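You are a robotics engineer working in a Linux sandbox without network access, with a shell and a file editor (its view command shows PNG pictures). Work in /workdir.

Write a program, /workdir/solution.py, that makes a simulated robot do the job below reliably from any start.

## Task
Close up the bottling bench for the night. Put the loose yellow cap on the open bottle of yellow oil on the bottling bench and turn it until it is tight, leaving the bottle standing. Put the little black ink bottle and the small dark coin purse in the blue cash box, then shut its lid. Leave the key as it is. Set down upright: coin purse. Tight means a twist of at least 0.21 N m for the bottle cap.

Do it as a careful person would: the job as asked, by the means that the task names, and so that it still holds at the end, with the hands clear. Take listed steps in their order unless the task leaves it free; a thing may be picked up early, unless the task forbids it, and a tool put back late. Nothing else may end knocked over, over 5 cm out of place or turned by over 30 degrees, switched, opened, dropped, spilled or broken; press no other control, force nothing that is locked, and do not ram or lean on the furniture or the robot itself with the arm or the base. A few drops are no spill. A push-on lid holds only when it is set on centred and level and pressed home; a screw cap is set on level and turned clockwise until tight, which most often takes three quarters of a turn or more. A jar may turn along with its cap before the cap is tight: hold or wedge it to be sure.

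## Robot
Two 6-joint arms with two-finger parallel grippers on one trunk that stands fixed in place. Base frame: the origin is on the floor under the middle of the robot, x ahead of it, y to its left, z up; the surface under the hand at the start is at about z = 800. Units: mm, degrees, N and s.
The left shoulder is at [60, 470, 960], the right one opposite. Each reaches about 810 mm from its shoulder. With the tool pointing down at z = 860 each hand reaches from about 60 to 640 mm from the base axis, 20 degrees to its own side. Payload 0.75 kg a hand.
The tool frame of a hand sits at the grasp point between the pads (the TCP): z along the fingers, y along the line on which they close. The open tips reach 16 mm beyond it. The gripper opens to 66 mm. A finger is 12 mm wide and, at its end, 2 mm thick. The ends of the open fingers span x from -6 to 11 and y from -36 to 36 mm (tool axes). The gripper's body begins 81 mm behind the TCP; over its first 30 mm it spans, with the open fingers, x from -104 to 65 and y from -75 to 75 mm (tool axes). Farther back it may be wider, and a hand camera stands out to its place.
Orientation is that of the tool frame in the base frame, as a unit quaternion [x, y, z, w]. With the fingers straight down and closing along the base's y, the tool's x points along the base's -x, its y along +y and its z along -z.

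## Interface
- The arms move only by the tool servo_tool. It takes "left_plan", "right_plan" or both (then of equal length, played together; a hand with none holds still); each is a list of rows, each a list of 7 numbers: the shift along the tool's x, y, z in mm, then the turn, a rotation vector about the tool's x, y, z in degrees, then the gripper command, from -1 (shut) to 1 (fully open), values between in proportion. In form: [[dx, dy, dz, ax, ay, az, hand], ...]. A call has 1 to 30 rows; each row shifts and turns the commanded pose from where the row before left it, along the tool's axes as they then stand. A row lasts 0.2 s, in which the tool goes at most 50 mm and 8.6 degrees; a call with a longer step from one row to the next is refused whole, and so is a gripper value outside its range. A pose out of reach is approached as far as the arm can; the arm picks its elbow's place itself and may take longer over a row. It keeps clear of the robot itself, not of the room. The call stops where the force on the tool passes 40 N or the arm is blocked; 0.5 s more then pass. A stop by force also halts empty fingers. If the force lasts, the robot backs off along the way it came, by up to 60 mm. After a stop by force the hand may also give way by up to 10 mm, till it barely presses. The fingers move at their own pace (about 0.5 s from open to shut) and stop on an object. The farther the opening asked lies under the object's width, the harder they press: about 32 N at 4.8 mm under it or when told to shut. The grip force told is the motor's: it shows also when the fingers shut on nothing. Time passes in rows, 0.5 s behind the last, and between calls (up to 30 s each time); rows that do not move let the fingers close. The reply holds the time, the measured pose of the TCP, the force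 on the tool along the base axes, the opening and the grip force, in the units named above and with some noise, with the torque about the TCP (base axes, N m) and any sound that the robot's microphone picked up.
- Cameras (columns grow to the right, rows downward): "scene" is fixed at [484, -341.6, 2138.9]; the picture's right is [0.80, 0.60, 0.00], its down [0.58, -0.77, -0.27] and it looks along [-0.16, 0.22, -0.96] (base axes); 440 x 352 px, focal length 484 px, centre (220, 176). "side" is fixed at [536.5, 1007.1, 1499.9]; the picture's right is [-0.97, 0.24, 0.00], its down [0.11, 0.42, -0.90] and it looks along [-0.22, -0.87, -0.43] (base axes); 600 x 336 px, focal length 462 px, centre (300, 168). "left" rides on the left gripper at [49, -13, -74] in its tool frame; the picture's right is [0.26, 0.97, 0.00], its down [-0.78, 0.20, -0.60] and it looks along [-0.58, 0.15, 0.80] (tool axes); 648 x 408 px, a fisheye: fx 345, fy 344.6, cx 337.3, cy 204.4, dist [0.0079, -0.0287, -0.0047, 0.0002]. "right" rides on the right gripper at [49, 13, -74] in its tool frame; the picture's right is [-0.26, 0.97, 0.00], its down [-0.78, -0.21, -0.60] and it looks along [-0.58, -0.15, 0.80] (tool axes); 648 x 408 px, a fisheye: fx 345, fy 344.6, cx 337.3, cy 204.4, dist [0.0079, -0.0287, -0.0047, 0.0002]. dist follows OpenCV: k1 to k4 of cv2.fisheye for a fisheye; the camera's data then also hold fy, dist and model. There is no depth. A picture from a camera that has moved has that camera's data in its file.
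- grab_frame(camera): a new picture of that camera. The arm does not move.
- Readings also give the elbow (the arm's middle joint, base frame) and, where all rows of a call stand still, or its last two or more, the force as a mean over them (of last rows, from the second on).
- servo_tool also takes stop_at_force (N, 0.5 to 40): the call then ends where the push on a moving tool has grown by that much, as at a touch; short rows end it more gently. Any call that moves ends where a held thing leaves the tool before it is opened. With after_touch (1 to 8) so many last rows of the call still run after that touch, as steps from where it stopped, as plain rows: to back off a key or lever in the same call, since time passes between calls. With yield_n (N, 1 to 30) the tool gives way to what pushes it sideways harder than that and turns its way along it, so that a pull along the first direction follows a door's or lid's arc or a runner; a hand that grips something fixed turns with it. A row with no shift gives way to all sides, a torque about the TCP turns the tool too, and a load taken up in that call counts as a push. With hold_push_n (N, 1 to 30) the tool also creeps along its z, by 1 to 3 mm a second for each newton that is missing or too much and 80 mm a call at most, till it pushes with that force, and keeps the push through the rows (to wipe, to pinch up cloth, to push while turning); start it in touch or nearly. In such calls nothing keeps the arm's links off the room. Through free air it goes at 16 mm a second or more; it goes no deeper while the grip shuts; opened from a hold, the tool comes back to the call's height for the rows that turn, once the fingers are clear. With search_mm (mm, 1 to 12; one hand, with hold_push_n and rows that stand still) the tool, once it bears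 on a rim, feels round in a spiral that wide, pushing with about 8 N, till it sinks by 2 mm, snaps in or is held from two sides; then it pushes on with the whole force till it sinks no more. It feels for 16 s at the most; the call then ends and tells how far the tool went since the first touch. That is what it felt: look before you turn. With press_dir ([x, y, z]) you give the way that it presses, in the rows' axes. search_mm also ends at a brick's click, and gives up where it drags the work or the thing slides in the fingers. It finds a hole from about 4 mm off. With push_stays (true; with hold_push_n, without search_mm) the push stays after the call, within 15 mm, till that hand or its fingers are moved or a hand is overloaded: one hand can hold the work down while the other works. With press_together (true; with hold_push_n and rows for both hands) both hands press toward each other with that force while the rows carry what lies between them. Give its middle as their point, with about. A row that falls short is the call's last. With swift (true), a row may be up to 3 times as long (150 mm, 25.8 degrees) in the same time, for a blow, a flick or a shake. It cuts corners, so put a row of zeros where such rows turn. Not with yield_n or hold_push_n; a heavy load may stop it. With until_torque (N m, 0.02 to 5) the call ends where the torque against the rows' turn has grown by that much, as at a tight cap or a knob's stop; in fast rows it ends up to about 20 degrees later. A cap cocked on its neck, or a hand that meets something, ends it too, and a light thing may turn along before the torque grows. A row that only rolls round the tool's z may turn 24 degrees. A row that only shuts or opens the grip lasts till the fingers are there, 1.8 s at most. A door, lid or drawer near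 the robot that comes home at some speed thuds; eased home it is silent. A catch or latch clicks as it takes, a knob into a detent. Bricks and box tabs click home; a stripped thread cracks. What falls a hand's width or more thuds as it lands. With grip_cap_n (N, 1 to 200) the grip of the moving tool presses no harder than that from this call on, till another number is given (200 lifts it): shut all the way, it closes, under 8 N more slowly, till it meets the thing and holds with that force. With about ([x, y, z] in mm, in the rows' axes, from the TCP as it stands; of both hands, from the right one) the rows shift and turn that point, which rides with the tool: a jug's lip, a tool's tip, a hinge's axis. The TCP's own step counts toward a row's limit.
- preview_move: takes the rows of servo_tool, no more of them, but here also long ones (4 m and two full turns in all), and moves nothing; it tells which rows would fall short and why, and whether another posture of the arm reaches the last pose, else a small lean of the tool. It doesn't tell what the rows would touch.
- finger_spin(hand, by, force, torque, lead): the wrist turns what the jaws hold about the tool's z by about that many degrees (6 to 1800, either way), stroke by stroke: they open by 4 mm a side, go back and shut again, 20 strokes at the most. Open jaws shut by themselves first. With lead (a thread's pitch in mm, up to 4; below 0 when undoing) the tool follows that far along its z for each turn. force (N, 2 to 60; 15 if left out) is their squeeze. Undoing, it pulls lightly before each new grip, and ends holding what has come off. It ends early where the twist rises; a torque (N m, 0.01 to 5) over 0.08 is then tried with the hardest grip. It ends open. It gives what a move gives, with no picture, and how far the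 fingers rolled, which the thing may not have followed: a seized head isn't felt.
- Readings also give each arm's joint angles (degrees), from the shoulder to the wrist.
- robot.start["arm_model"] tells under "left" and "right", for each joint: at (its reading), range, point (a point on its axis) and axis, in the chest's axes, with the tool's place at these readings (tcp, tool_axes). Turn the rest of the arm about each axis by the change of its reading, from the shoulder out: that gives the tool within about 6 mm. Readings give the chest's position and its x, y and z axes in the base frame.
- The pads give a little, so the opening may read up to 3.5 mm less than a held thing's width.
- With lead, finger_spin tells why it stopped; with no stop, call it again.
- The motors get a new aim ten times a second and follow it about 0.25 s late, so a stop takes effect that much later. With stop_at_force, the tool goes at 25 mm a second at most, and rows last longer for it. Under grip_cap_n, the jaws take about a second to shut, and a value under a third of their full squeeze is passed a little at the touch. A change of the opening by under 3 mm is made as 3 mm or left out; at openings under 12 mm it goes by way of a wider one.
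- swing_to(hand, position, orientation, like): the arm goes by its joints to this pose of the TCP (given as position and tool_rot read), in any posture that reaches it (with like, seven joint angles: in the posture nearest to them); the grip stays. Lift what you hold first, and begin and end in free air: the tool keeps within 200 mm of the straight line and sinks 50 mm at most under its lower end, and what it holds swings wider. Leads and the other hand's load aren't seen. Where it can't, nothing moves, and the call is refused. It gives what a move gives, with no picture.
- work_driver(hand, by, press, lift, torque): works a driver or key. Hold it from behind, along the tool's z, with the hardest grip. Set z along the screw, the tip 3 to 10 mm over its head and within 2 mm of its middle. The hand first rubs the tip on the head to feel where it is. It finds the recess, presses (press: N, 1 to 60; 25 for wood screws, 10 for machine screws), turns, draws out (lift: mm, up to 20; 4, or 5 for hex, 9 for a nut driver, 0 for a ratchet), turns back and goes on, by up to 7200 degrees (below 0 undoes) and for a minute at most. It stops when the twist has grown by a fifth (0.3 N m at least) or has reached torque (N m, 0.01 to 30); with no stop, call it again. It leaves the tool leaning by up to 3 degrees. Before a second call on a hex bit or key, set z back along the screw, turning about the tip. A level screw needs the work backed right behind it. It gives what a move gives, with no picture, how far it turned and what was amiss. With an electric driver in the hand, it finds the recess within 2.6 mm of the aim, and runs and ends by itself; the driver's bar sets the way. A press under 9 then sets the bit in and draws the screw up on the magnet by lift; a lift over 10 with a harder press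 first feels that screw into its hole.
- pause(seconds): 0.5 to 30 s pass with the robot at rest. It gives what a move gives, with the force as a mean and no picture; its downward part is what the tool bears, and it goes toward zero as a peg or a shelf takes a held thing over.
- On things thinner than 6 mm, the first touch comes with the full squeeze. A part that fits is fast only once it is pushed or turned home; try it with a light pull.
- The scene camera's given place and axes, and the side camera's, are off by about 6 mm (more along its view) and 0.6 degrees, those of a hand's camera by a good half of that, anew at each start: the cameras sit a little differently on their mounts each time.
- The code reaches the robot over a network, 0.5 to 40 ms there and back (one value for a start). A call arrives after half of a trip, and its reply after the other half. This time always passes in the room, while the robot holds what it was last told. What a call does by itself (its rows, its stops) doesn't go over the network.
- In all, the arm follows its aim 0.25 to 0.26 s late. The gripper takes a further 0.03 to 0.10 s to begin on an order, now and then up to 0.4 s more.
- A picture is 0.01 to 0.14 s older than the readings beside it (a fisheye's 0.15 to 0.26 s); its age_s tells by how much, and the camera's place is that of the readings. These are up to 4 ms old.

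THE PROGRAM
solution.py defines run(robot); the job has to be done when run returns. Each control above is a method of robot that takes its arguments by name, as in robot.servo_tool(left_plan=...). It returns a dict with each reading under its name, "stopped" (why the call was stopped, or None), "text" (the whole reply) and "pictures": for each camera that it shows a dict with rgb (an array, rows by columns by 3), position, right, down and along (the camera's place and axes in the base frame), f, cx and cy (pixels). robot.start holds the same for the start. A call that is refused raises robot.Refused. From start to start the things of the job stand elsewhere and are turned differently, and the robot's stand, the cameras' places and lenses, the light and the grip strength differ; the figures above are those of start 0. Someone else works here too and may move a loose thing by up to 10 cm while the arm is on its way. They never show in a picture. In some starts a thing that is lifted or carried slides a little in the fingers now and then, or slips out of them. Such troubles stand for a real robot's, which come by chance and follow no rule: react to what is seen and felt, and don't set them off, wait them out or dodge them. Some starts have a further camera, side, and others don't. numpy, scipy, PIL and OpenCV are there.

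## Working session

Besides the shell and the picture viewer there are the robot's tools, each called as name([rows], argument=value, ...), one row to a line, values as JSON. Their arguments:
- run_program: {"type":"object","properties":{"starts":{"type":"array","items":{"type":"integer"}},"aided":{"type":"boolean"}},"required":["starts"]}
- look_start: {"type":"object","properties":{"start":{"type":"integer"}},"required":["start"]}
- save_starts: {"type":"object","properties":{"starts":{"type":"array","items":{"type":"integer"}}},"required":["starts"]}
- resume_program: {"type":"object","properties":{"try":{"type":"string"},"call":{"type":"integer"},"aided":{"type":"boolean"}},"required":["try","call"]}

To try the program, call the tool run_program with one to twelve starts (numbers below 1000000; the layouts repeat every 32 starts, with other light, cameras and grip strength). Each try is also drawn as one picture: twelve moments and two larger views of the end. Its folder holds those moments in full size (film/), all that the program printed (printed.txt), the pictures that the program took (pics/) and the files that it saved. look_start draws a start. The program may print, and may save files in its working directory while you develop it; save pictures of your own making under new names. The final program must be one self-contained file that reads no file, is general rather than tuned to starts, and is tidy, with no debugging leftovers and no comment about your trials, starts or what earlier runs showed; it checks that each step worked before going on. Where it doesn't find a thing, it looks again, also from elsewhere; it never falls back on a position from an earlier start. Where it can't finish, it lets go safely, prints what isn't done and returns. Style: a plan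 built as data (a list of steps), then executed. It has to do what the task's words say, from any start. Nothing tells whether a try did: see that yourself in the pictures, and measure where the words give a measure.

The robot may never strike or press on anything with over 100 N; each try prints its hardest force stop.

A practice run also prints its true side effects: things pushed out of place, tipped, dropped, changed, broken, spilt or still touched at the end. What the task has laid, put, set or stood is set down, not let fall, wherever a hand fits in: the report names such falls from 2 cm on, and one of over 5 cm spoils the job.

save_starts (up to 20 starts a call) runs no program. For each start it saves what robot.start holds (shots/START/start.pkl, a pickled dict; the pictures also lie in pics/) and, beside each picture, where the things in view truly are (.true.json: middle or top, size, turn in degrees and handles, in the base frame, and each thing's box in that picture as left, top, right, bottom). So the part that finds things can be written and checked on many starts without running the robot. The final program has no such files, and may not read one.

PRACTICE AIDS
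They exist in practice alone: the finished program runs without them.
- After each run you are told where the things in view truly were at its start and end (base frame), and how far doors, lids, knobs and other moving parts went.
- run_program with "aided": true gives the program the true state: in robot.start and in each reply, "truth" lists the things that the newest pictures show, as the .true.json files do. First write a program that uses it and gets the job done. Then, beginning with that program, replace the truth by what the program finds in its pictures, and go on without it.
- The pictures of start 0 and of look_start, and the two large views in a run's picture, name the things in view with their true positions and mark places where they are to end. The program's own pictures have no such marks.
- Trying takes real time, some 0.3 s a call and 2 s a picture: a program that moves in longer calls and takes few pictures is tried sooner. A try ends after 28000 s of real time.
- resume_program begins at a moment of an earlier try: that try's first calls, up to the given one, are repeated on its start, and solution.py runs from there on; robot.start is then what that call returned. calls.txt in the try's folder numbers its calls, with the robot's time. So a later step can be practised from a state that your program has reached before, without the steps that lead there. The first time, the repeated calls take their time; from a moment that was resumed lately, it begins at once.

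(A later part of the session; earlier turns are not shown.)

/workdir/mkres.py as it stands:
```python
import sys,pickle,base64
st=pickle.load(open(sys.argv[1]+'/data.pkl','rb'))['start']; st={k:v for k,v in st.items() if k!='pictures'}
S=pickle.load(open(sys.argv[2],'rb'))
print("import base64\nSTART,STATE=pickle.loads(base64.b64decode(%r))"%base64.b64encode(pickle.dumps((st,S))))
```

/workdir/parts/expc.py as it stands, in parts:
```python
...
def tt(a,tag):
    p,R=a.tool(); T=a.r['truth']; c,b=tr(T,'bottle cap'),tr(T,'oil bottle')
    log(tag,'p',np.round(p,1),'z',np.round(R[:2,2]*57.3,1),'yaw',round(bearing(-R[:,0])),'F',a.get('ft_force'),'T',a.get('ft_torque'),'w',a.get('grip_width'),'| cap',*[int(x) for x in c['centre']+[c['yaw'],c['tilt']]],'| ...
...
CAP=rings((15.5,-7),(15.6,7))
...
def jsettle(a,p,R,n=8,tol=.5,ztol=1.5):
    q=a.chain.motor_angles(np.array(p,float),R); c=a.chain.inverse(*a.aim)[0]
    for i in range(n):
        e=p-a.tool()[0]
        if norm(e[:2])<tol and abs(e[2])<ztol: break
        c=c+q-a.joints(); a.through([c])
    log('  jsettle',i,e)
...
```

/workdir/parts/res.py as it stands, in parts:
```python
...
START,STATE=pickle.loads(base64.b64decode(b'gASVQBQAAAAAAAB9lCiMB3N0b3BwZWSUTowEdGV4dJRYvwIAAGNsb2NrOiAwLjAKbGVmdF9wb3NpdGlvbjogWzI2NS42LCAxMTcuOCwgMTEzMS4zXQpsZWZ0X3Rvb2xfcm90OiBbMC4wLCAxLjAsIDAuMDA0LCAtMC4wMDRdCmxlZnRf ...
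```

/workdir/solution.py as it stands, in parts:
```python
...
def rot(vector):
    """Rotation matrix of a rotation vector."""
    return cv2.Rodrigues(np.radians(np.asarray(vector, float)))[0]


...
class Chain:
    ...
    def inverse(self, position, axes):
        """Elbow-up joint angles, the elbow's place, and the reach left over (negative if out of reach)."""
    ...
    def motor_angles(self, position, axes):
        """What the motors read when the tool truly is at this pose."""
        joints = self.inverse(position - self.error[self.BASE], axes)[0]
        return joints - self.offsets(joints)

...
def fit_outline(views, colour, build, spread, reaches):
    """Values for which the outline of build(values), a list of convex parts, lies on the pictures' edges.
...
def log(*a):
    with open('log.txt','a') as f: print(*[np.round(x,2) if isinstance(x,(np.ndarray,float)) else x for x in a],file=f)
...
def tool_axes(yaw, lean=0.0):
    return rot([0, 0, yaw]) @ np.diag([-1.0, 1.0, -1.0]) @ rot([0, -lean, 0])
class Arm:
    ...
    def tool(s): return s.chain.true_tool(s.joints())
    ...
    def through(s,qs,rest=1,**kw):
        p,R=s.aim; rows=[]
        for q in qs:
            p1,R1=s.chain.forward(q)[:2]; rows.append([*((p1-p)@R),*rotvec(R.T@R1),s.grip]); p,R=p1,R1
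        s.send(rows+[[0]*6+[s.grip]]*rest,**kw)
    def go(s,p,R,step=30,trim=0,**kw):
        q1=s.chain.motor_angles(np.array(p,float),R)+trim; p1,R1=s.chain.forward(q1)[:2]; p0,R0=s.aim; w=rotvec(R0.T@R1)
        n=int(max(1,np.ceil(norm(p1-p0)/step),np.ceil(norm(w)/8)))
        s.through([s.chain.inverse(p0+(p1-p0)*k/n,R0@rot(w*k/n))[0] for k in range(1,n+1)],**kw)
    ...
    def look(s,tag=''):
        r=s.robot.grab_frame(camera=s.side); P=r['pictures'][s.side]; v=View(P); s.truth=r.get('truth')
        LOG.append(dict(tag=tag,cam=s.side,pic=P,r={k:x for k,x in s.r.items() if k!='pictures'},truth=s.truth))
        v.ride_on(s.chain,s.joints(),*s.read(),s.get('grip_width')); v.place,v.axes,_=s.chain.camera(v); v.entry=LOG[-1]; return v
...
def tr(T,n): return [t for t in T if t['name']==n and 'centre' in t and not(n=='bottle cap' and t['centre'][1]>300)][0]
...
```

View /workdir/v/a.png

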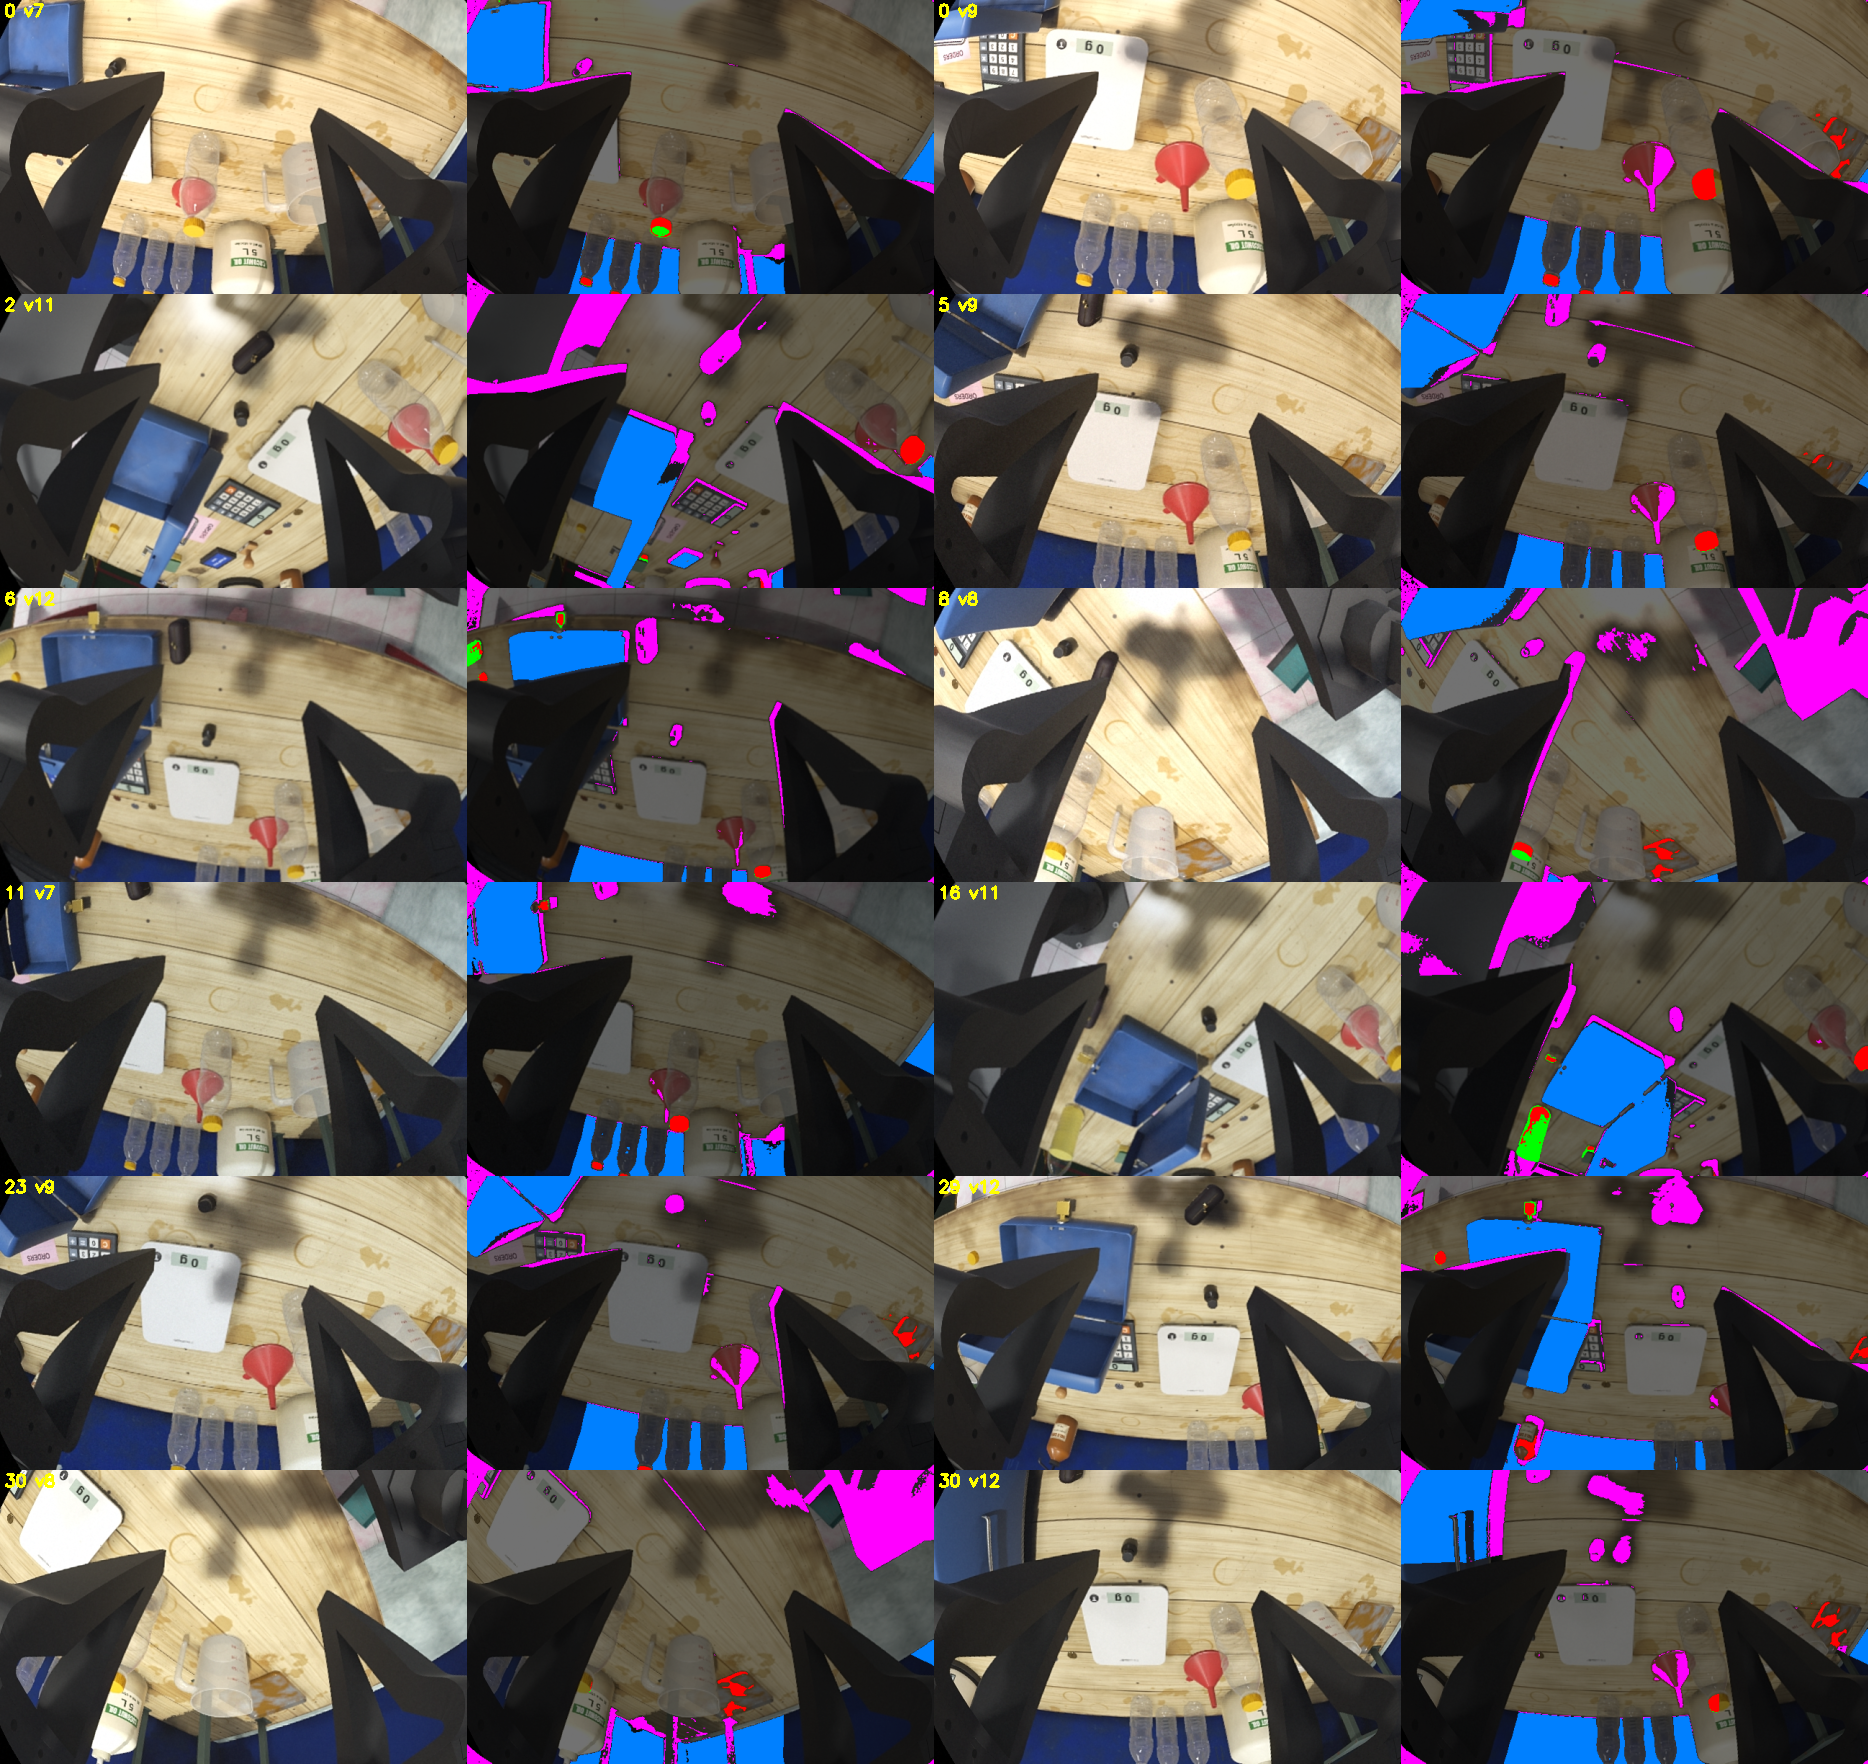

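```bash
cd /workdir && python3 mkres.py runs/005_start14 runs/005_start14/state.pkl > parts/res.py
cat >> parts/expc.py <<'E'
def heldfit(a,v):
    p,R=a.tool(); c0=np.array([2,0,11.])
    x,s=fit_outline([v],'yellow',lambda x:[p+(c0+[x[0],x[1],x[2]]+CAP@rot([0,x[3],0]).T)@R.T],[3,.5,3,4],(4,2,1)); log('  held',c0+x[:3],x[3],s); return c0+x[:3]
E
cat > parts/exp4.py <<'E'
def main(robot):
    a=Arm(robot,'right',START); a.chain.error,a.aim=STATE; a.grip=-1
    b=np.array([374.9,-177.3,1024]); h=heldfit(a,a.look('0'))
    for yaw in(-100,-10,80,170):
        R=tool_axes(yaw); a.go(b+[0,0,30],tool_axes(yaw-50 if yaw>-50 else 0)); a.go(b+[0,0,30],R,rest=2); heldfit(a,a.look('yaw')); tt(a,'yaw')
    for off in([0,0],[1,0],[-1,0],[0,1],[0,-1],[2,0],[-2,0],[0,2],[0,-2],[0,0]):
        t=b+[*off,7.5+3]-R@h
        a.go(t+[0,0,10],R); a.go(t,R); jsettle(a,t,R,6); q=a.chain.inverse(*a.aim)[0]
        d=a.chain.motor_angles(t-[0,0,10],R)-a.chain.motor_angles(t,R)
        for k in(0,1):
            a.through([q+d*.2*(m+4*k) for m in range(1,5)]); p,R1=a.tool(); log('off',off,'at',p+R1@h-b-[0,0,7.5])
        tt(a,'down'); a.through([q+d*.5,q-d*.5,q-d*1.5]); tt(a,'up')
        if tr(a.r['truth'],'oil bottle')['centre'][2]>914: break
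E
cat parts/{p0_head,p1_kin,p2_view,p3_map,p4a,p5x,res,expc,exp4}.py > solution.py
```

```text
(no output)
```

resume_program(try="005_start14", call=74, aided=true)

```text
start 14: the program ran to its end; ended at 255 s after 106 calls; force stops 0; side effects: oil/cap is still touched; picture: runs/015_start14/film.png
truly, at the start (base frame, mm): oil bottle middle [378.0, -183.0, 912.0], turned -94.0 degrees; coin purse middle [307.0, 230.0, 832.0], turned -96.0 degrees; cash box top [416.0, 22.0, 804.0], turned 172.0 degrees; ink bottle middle [500.0, 230.0, 824.0], turned -90.0 degrees; cash box lid middle [405.0, -64.0, 945.0], turned to 76.0 degrees (shut 0.0, open 105.0); cash box key middle [424.0, 110.0, 830.0], turned to 90.0 degrees (shut 0.0, open 90.0); cash box middle [416.0, 21.0, 829.0], turned 172.0 degrees; lid middle [500.0, 230.0, 845.0], turned -90.0 degrees; bottle cap middle [420.0, -300.0, 807.0], turned -90.0 degrees
truly, at the end (base frame, mm): oil bottle middle [374.0, -187.0, 912.0], turned -94.0 degrees; coin purse middle [307.0, 230.0, 832.0], turned -96.0 degrees; cash box top [416.0, 22.0, 804.0], turned 172.0 degrees; ink bottle middle [500.0, 230.0, 824.0], turned -90.0 degrees; cash box lid middle [405.0, -64.0, 945.0], turned to 76.0 degrees (shut 0.0, open 105.0); bottle cap middle [378.0, -183.0, 1046.0], turned 118.0 degrees; cash box middle [416.0, 21.0, 829.0], turned 172.0 degrees; index card middle [620.0, -130.0, 800.0], turned -81.0 degrees; plus key middle [592.0, -6.0, 817.0], slid to -0.0 (shut 0.0, open 2.0); cash box key middle [424.0, 110.0, 830.0], turned to 90.0 degrees (shut 0.0, open 90.0); equals key middle [592.0, 18.0, 817.0], slid to -0.0 (shut 0.0, open 2.0); minus key middle [615.0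, -6.0, 817.0], slid to -0.0 (shut 0.0, open 2.0); sponge middle [630.0, -350.0, 816.0]; 0 key middle [592.0, 42.0, 817.0], slid to -0.0 (shut 0.0, open 2.0); 3 key middle [615.0, 18.0, 817.0], slid to -0.0 (shut 0.0, open 2.0); times key middle [639.0, -6.0, 817.0], slid to -0.0 (shut 0.0, open 2.0)
truly, parts that move: cash box lid turns from 0 (shut) to 105 (open) degrees: 76 at the start, 76 to 76 on the way, 76 at the end; cash box key turns from 0 (shut) to 90 (open) degrees: 90 at the start, 90 to 90 on the way, 90 at the end; plus key slides from 0 (shut) to 2 (open) mm: -0 at the start, -0 to -0 on the way, -0 at the end; equals key slides from 0 (shut) to 2 (open) mm: -0 at the start, -0 to -0 on the way, -0 at the end; minus key slides from 0 (shut) to 2 (open) mm: -0 at the start, -0 to -0 on the way, -0 at the end; 3 key slides from 0 (shut) to 2 (open) mm: -0 at the start, -0 to -0 on the way, -0 at the end; 0 key slides from 0 (shut) to 2 (open) mm: -0 at the start, -0 to -0 on the way, -0 at the end; times key slides from 0 (shut) to 2 (open) mm: -0 at the start, -0 to -0 on the way, -0 at the end
```

```bash
cd /workdir && cat $(ls -d runs/*|tail -1)/log.txt | tr -s ' '
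```

```text
 held [-3.56 -0.14 10.59] -0.0 0.87
 held [-2.95 -0.01 10.87] 0.95 1.0
yaw p [ 373.8 -177.3 1055.2] z [-0.3 0.3] yaw -100 F [-9.6, -8.3, -6.3] T [0.19, -0.29, 0.06] w 29.5 | cap 376 -186 1044 -152 1 | bot 378 -183 -94 0
 held [-3.15 0.19 11.05] 1.09 0.99
yaw p [ 374.2 -176.7 1055.2] z [0.1 0.3] yaw -10 F [3.2, 3.6, 5.7] T [-0.16, 0.25, -0.04] w 29.5 | cap 380 -183 1044 -62 1 | bot 378 -183 -94 0
 held [-3.39 0.13 10.58] 0.07 0.98
yaw p [ 374.5 -176.9 1055.2] z [0.1 0.4] yaw 80 F [-1.5, -1.7, 0.8] T [0.14, -0.01, -0.02] w 29.5 | cap 378 -179 1044 28 0 | bot 378 -183 -94 0
 held [-3.16 0.04 10.27] -0.55 0.99
yaw p [ 374.4 -176.5 1055.2] z [-0.1 0.5] yaw 170 F [0.1, 0.8, 2.3] T [-0.15, -0.01, -0.06] w 29.5 | cap 374 -181 1044 118 1 | bot 378 -183 -94 0
 jsettle 5 [ 0.14 -0.17 1.12]
off [0, 0] at [-0.14 0.1 -4.91]
off [0, 0] at [-0.24 -0.11 -7.54]
down p [ 378.1 -178.2 1034.6] z [0.2 0.3] yaw 170 F [8.1, 7.3, 17.5] T [-0.32, 0.52, -0.02] w 29.5 | cap 378 -183 1024 118 0 | bot 378 -183 -94 0
up p [ 376.5 -179.7 1057.6] z [-0.4 -0.3] yaw 170 F [-10.4, -10.2, -7.7] T [0.12, -0.29, 0.02] w 29.5 | cap 376 -185 1047 118 0 | bot 377 -183 -94 2
 jsettle 2 [-0.27 -0.18 0.33]
off [1, 0] at [ 0.82 -0.54 0.36]
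off [1, 0] at [ 1.09 -0.59 0.21]
down p [ 379.3 -178.8 1042.3] z [1. 1.1] yaw 170 F [7.8, 7.1, 25.2] T [-0.37, 0.55, -0.06] w 29.5 | cap 379 -183 1032 118 1 | bot 374 -187 -94 0
up p [ 377.3 -180.4 1057.3] z [-0.5 -0.4] yaw 170 F [-12.6, -10.4, -8.0] T [0.19, -0.21, -0.01] w 29.5 | cap 377 -185 1047 118 2 | bot 374 -187 -94 0
 jsettle 5 [-1.16 0.23 -0.17]
off [-1, 0] at [0.16 1.37 0.24]
off [-1, 0] at [0.21 1.4 0.38]
down p [ 378.4 -176.9 1042.5] z [1.2 1.1] yaw 170 F [11.3, 9.5, 12.1] T [-0.32, 0.29, 0.02] w 29.5 | cap 378 -182 1032 118 1 | bot 374 -187 -94 0
up p [ 375.5 -179. 1067.3] z [0.7 0.7] yaw 170 F [-6.6, -6.4, -8.3] T [0.21, -0.22, 0.05] w 29.5 | cap 376 -184 1056 118 0 | bot 374 -187 -94 0
 jsettle 5 [ 0.55 -0.16 2.71]
off [0, 1] at [1.3 1.86 0.1 ]
off [0, 1] at [1.43 1.77 0.25]
down p [ 379.6 -176.5 1042.4] z [1.3 1. ] yaw 170 F [6.9, 8.5, 18.8] T [-0.28, 0.47, 0.01] w 29.5 | cap 380 -181 1032 118 1 | bot 374 -187 -94 0
up p [ 377.1 -179.3 1065.9] z [0.7 0.4] yaw 170 F [-12.6, -10.1, -8.5] T [0.23, -0.2, -0.01] w 29.5 | cap 377 -184 1055 118 0 | bot 374 -187 -94 0
 jsettle 5 [-1.27 -0.58 2.24]
off [0, -1] at [ 0.67 -0.82 0.24]
off [0, -1] at [ 0.65 -0.91 0.36]
down p [ 378.8 -179.2 1042.5] z [1.3 1. ] yaw 170 F [10.4, 8.1, 20.3] T [-0.36, 0.44, -0.02] w 29.5 | cap 379 -184 1032 118 1 | bot 374 -187 -94 0
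up p [ 375.9 -181.7 1063.6] z [0.3 0.2] yaw 170 F [-13.0, -10.5, -8.0] T [0.14, -0.32, -0.04] w 29.5 | cap 376 -187 1053 118 1 | bot 374 -187 -94 0
 jsettle 1 [-0.27 -0.28 0.45]
off [2, 0] at [3.21 0.75 0.33]
off [2, 0] at [2.88 0.73 0.08]
down p [ 381. -177.6 1042.2] z [1.4 1.6] yaw 170 F [7.4, 7.4, 24.9] T [-0.55, 0.36, -0.08] w 29.5 | cap 381 -182 1032 118 1 | bot 374 -187 -94 0
up p [ 378.8 -179. 1055.6] z [-0.4 -0.1] yaw 170 F [-11.9, -10.1, -7.9] T [0.15, -0.3, -0.03] w 29.5 | cap 378 -184 1045 118 2 | bot 374 -187 -94 0
 jsettle 5 [ 0.55 0.24 -0.89]
off [-2, 0] at [-0.71 1.13 0.04]
off [-2, 0] at [-0.62 1.08 0.17]
down p [ 377.5 -177.3 1042.3] z [1.5 1.5] yaw 170 F [10.4, 8.5, 13.8] T [-0.29, 0.44, 0.02] w 29.5 | cap 378 -182 1032 118 1 | bot 374 -187 -94 0
up p [ 375.2 -179.4 1067.4] z [1. 1.] yaw 170 F [-8.6, -7.3, -8.6] T [0.21, -0.18, 0.01] w 29.5 | cap 375 -184 1057 118 0 | bot 374 -187 -94 0
 jsettle 4 [-0.14 -0.14 -1.26]
off [0, 2] at [1.22 3.11 0.53]
off [0, 2] at [ 1.76 3.17 -0.01]
down p [ 380. -175.1 1042.1] z [1. 1.1] yaw 170 F [7.1, 7.8, 20.1] T [-0.44, 0.37, 0.01] w 29.5 | cap 380 -180 1032 118 0 | bot 374 -187 -94 0
up p [ 378.1 -176.9 1062.6] z [0.1 0.2] yaw 170 F [-12.8, -10.8, -7.8] T [0.19, -0.19, 0.01] w 29.5 | cap 378 -182 1052 118 1 | bot 374 -187 -94 0
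 jsettle 5 [ 1.33 -0.18 -0.48]
off [0, -2] at [ 0.85 -1.21 1.85]
off [0, -2] at [ 1. -1.27 0.01]
down p [ 379.2 -179.5 1042.1] z [1. 1.1] yaw 170 F [11.7, 9.0, 14.9] T [-0.29, 0.4, -0.01] w 29.5 | cap 379 -184 1032 118 0 | bot 374 -187 -94 0
up p [ 376.3 -182. 1067.3] z [0.5 0.4] yaw 170 F [-9.0, -7.3, -7.7] T [0.2, -0.25, -0.05] w 29.5 | cap 376 -187 1056 118 1 | bot 374 -187 -94 0
 jsettle 1 [-0.05 -0.46 -0.78]
off [0, 0] at [ 1.04 1.27 -0.15]
off [0, 0] at [ 0.95 1.14 -0.04]
down p [ 379.1 -177.2 1042.1] z [1.4 1.2] yaw 170 F [7.0, 6.5, 25.1] T [-0.38, 0.5, -0.04] w 29.5 | cap 379 -182 1032 118 1 | bot 374 -187 -94 0
up p [ 378.2 -178.3 1056.1] z [-0.3 -0.2] yaw 170 F [-12.4, -11.9, -8.4] T [0.2, -0.25, -0.01] w 29.5 | cap 378 -183 1046 118 2 | bot 374 -187 -94 0
```

```bash
cd /workdir && ls && wc -l parts/*.py && cat parts/p0_head.py parts/p1_kin.py
```

```text
colors.py
dev.py
fitfinger.py
fitk.py
lst.py
mkres.py
mont.py
o14.txt
o15.txt
parts
pics
runs
shots
showlog.py
solution.py
start0
tcal.py
tdims.py
tk.py
tmask.py
tshape.py
v
vis0.py
vis1.py
   56 parts/base0.py
   20 parts/exp1.py
   38 parts/exp2.py
   22 parts/exp3.py
   13 parts/exp4.py
   12 parts/exp5.py
   32 parts/expc.py
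   63 parts/p0_head.py
   87 parts/p1_kin.py
  142 parts/p2_view.py
  168 parts/p3_map.py
   93 parts/p4_outline.py
   93 parts/p4a.py
   39 parts/p5x.py
    2 parts/res.py
  880 total
"""Close up the bottling bench: cap the oil bottle, stow the ink and the purse, shut the cash box.

Units are mm, degrees, N and N m, in the robot's base frame. The arms' readings are a few mm and
degrees off, so each arm first calibrates itself on the bench's wood grain. Things are then found by
fitting their outlines, moves are checked against a model of the bench, and every step is verified.
"""
import itertools
from collections import namedtuple

import cv2
import numpy as np
from scipy.sparse.csgraph import dijkstra
from scipy.spatial.transform import Rotation

BENCH_Z = 800.0
UP = np.array([0.0, 0.0, 1.0])


class Failed(Exception):
    """A step did not work; the message says what was seen or felt."""


# ---------------------------------------------------------------- geometry

def rot(vector):
    """Rotation matrix of a rotation vector."""
    return cv2.Rodrigues(np.radians(np.asarray(vector, float)))[0]


def rotvec(matrix):
    return Rotation.from_matrix(matrix).as_rotvec(degrees=True)


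def norm(vectors):
    return np.linalg.norm(vectors, axis=-1)


def wrap(angle, period=360.0):
    return (angle + period / 2) % period - period / 2


def bearing(vector):
    return np.degrees(np.arctan2(vector[1], vector[0]))


def towards(angle):
    """Level unit vector with this bearing."""
    return np.array([np.cos(np.radians(angle)), np.sin(np.radians(angle)), 0.0])


def tilt(matrix):
    """Angle between a frame's z and the vertical."""
    return np.degrees(np.arccos(np.clip(matrix[2, 2], -1, 1)))


def lattice(xs, ys, zs):
    return np.array(list(itertools.product(xs, ys, zs)), float)


def blur(image, sigma):
    return cv2.GaussianBlur(image, (0, 0), sigma)


# ---------------------------------------------------------------- kinematics

class Chain:
    """One arm's kinematics, and the errors that part its readings from the truth."""

    JOINTS = [0, 1, 3, 4, 5, 6]
    # Errors: six joint offsets, sag of shoulder and elbow, shift of the base, shift and turn of the camera.
    OFFSET, SAG, BASE, MOUNT = slice(0, 6), slice(6, 8), slice(8, 11), slice(11, 17)
    SPREAD = np.array([1.5, 1.0, 1.5, 4.0, 3.0, 3.0, 0.5, 0.7, 3.0, 3.0, 3.0, 3.0, 3.0, 3.0, 0.4, 0.4, 0.4])

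    def __init__(self, start, side):
        model = start["arm_model"][side]
        chest, axes = np.array(start["chest position"]), np.array(start["chest axes"])
        self.limits = np.array(model["range"])[self.JOINTS]
        self.points = chest + np.array(model["point"])[self.JOINTS] @ axes
        self.axes = np.array(model["axis"])[self.JOINTS] @ axes
        self.tcp = chest + np.array(model["tcp"]) @ axes
        self.tool = rot(rotvec((np.array(model["tool_axes"]) @ axes).T))
        self.tcp, self.tool, self.axes, self.points = self.forward(-np.array(model["at"])[self.JOINTS])
        self.shoulder = self.points[1]
        upper, fore = self.points[2] - self.points[1], self.points[4] - self.points[2]
        self.lengths = norm(upper), norm(fore), norm(self.tcp - self.points[4])
        self.pitches = np.arctan2(upper[0], upper[2]), np.arctan2(fore[0], fore[2])
        self.signs = np.sign(self.axes[range(6), [2, 1, 1, 2, 1, 2]])
        self.error = np.zeros(len(self.SPREAD))

    def forward(self, joints):
        """Tool position and axes, and each joint's axis and point."""
        turn, shift, axes, points = np.eye(3), np.zeros(3), [], []
        for axis, point, angle in zip(self.axes, self.points, joints):
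            axes.append(turn @ axis)
            points.append(turn @ point + shift)
            step = rot(axes[-1] * angle)
            turn, shift = step @ turn, step @ (shift - points[-1]) + points[-1]
        return turn @ self.tcp + shift, turn @ self.tool, np.array(axes), np.array(points)

    def inverse(self, position, axes):
        """Elbow-up joint angles, the elbow's place, and the reach left over (negative if out of reach)."""
        upper, fore, hand = self.lengths
        wrist = position - hand * axes[:, 2] - self.shoulder
        spare = upper + fore - norm(wrist)
        span = np.clip(norm(wrist), 50.0, upper + fore - 0.01)
        heading, pitch = np.arctan2(wrist[1], wrist[0]), np.arctan2(norm(wrist[:2]), wrist[2])
        rise = pitch - np.arccos((upper ** 2 + span ** 2 - fore ** 2) / (2 * upper * span))
        fall = pitch + np.arccos((fore ** 2 + span ** 2 - upper ** 2) / (2 * fore * span))
        forearm = rot([0, 0, np.degrees(heading)]) @ rot([0, np.degrees(fall - self.pitches[1]), 0])
        rest = forearm.T @ axes @ self.tool.T
        joints = [heading, rise - self.pitches[0], fall - self.pitches[1] - rise + self.pitches[0],
                  np.arctan2(rest[1, 2], rest[0, 2]), np.arccos(np.clip(rest[2, 2], -1, 1)),
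                  np.arctan2(rest[2, 1], -rest[2, 0])]
        elbow = self.shoulder + upper * (np.sin(rise) * towards(np.degrees(heading)) + np.cos(rise) * UP)
        return np.degrees(joints) * self.signs, elbow, spare

    def loads(self, joints):
        """Measures of the arm's own weight about the shoulder and the elbow."""
        points = self.forward(joints)[3]
        out = norm(points[:, :2] - self.shoulder[:2]) / 1000
        out[2] *= np.sign((points[2] - self.shoulder)[:2] @ (points[4] - self.shoulder)[:2])
        weights = np.array([1.0, 1.0, 1.0, 1.5])
        return np.array([weights @ out[2:], weights @ (out[2:] - out[2])])

    def offsets(self, joints):
        offsets = self.error[self.OFFSET].copy()
        offsets[1:3] += self.error[self.SAG] * self.loads(joints)
        return offsets

    def true_tool(self, joints):
        """Where the tool is when the motors read these angles."""
        position, axes = self.forward(joints + self.offsets(joints))[:2]
        return position + self.error[self.BASE], axes

    def motor_angles(self, position, axes):
        """What the motors read when the tool truly is at this pose."""
        joints = self.inverse(position - self.error[self.BASE], axes)[0]
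        return joints - self.offsets(joints)

    def camera(self, view):
        """Modelled place and axes of the hand's camera, and their derivative by the errors."""
        position, tool, axes, points = self.forward(view.joints + self.offsets(view.joints))
        mount = self.error[self.MOUNT]
        place = position + tool @ (view.mount[0] + mount[:3])
        by_joint = np.vstack([np.radians(np.cross(axes, place - points)).T, axes.T])
        slope = np.hstack([by_joint, by_joint[:, 1:3] * self.loads(view.joints), np.eye(6, 3),
                           np.kron(np.eye(2), tool)])
        return place + self.error[self.BASE], tool @ rot(mount[3:]) @ view.mount[1], slope
```

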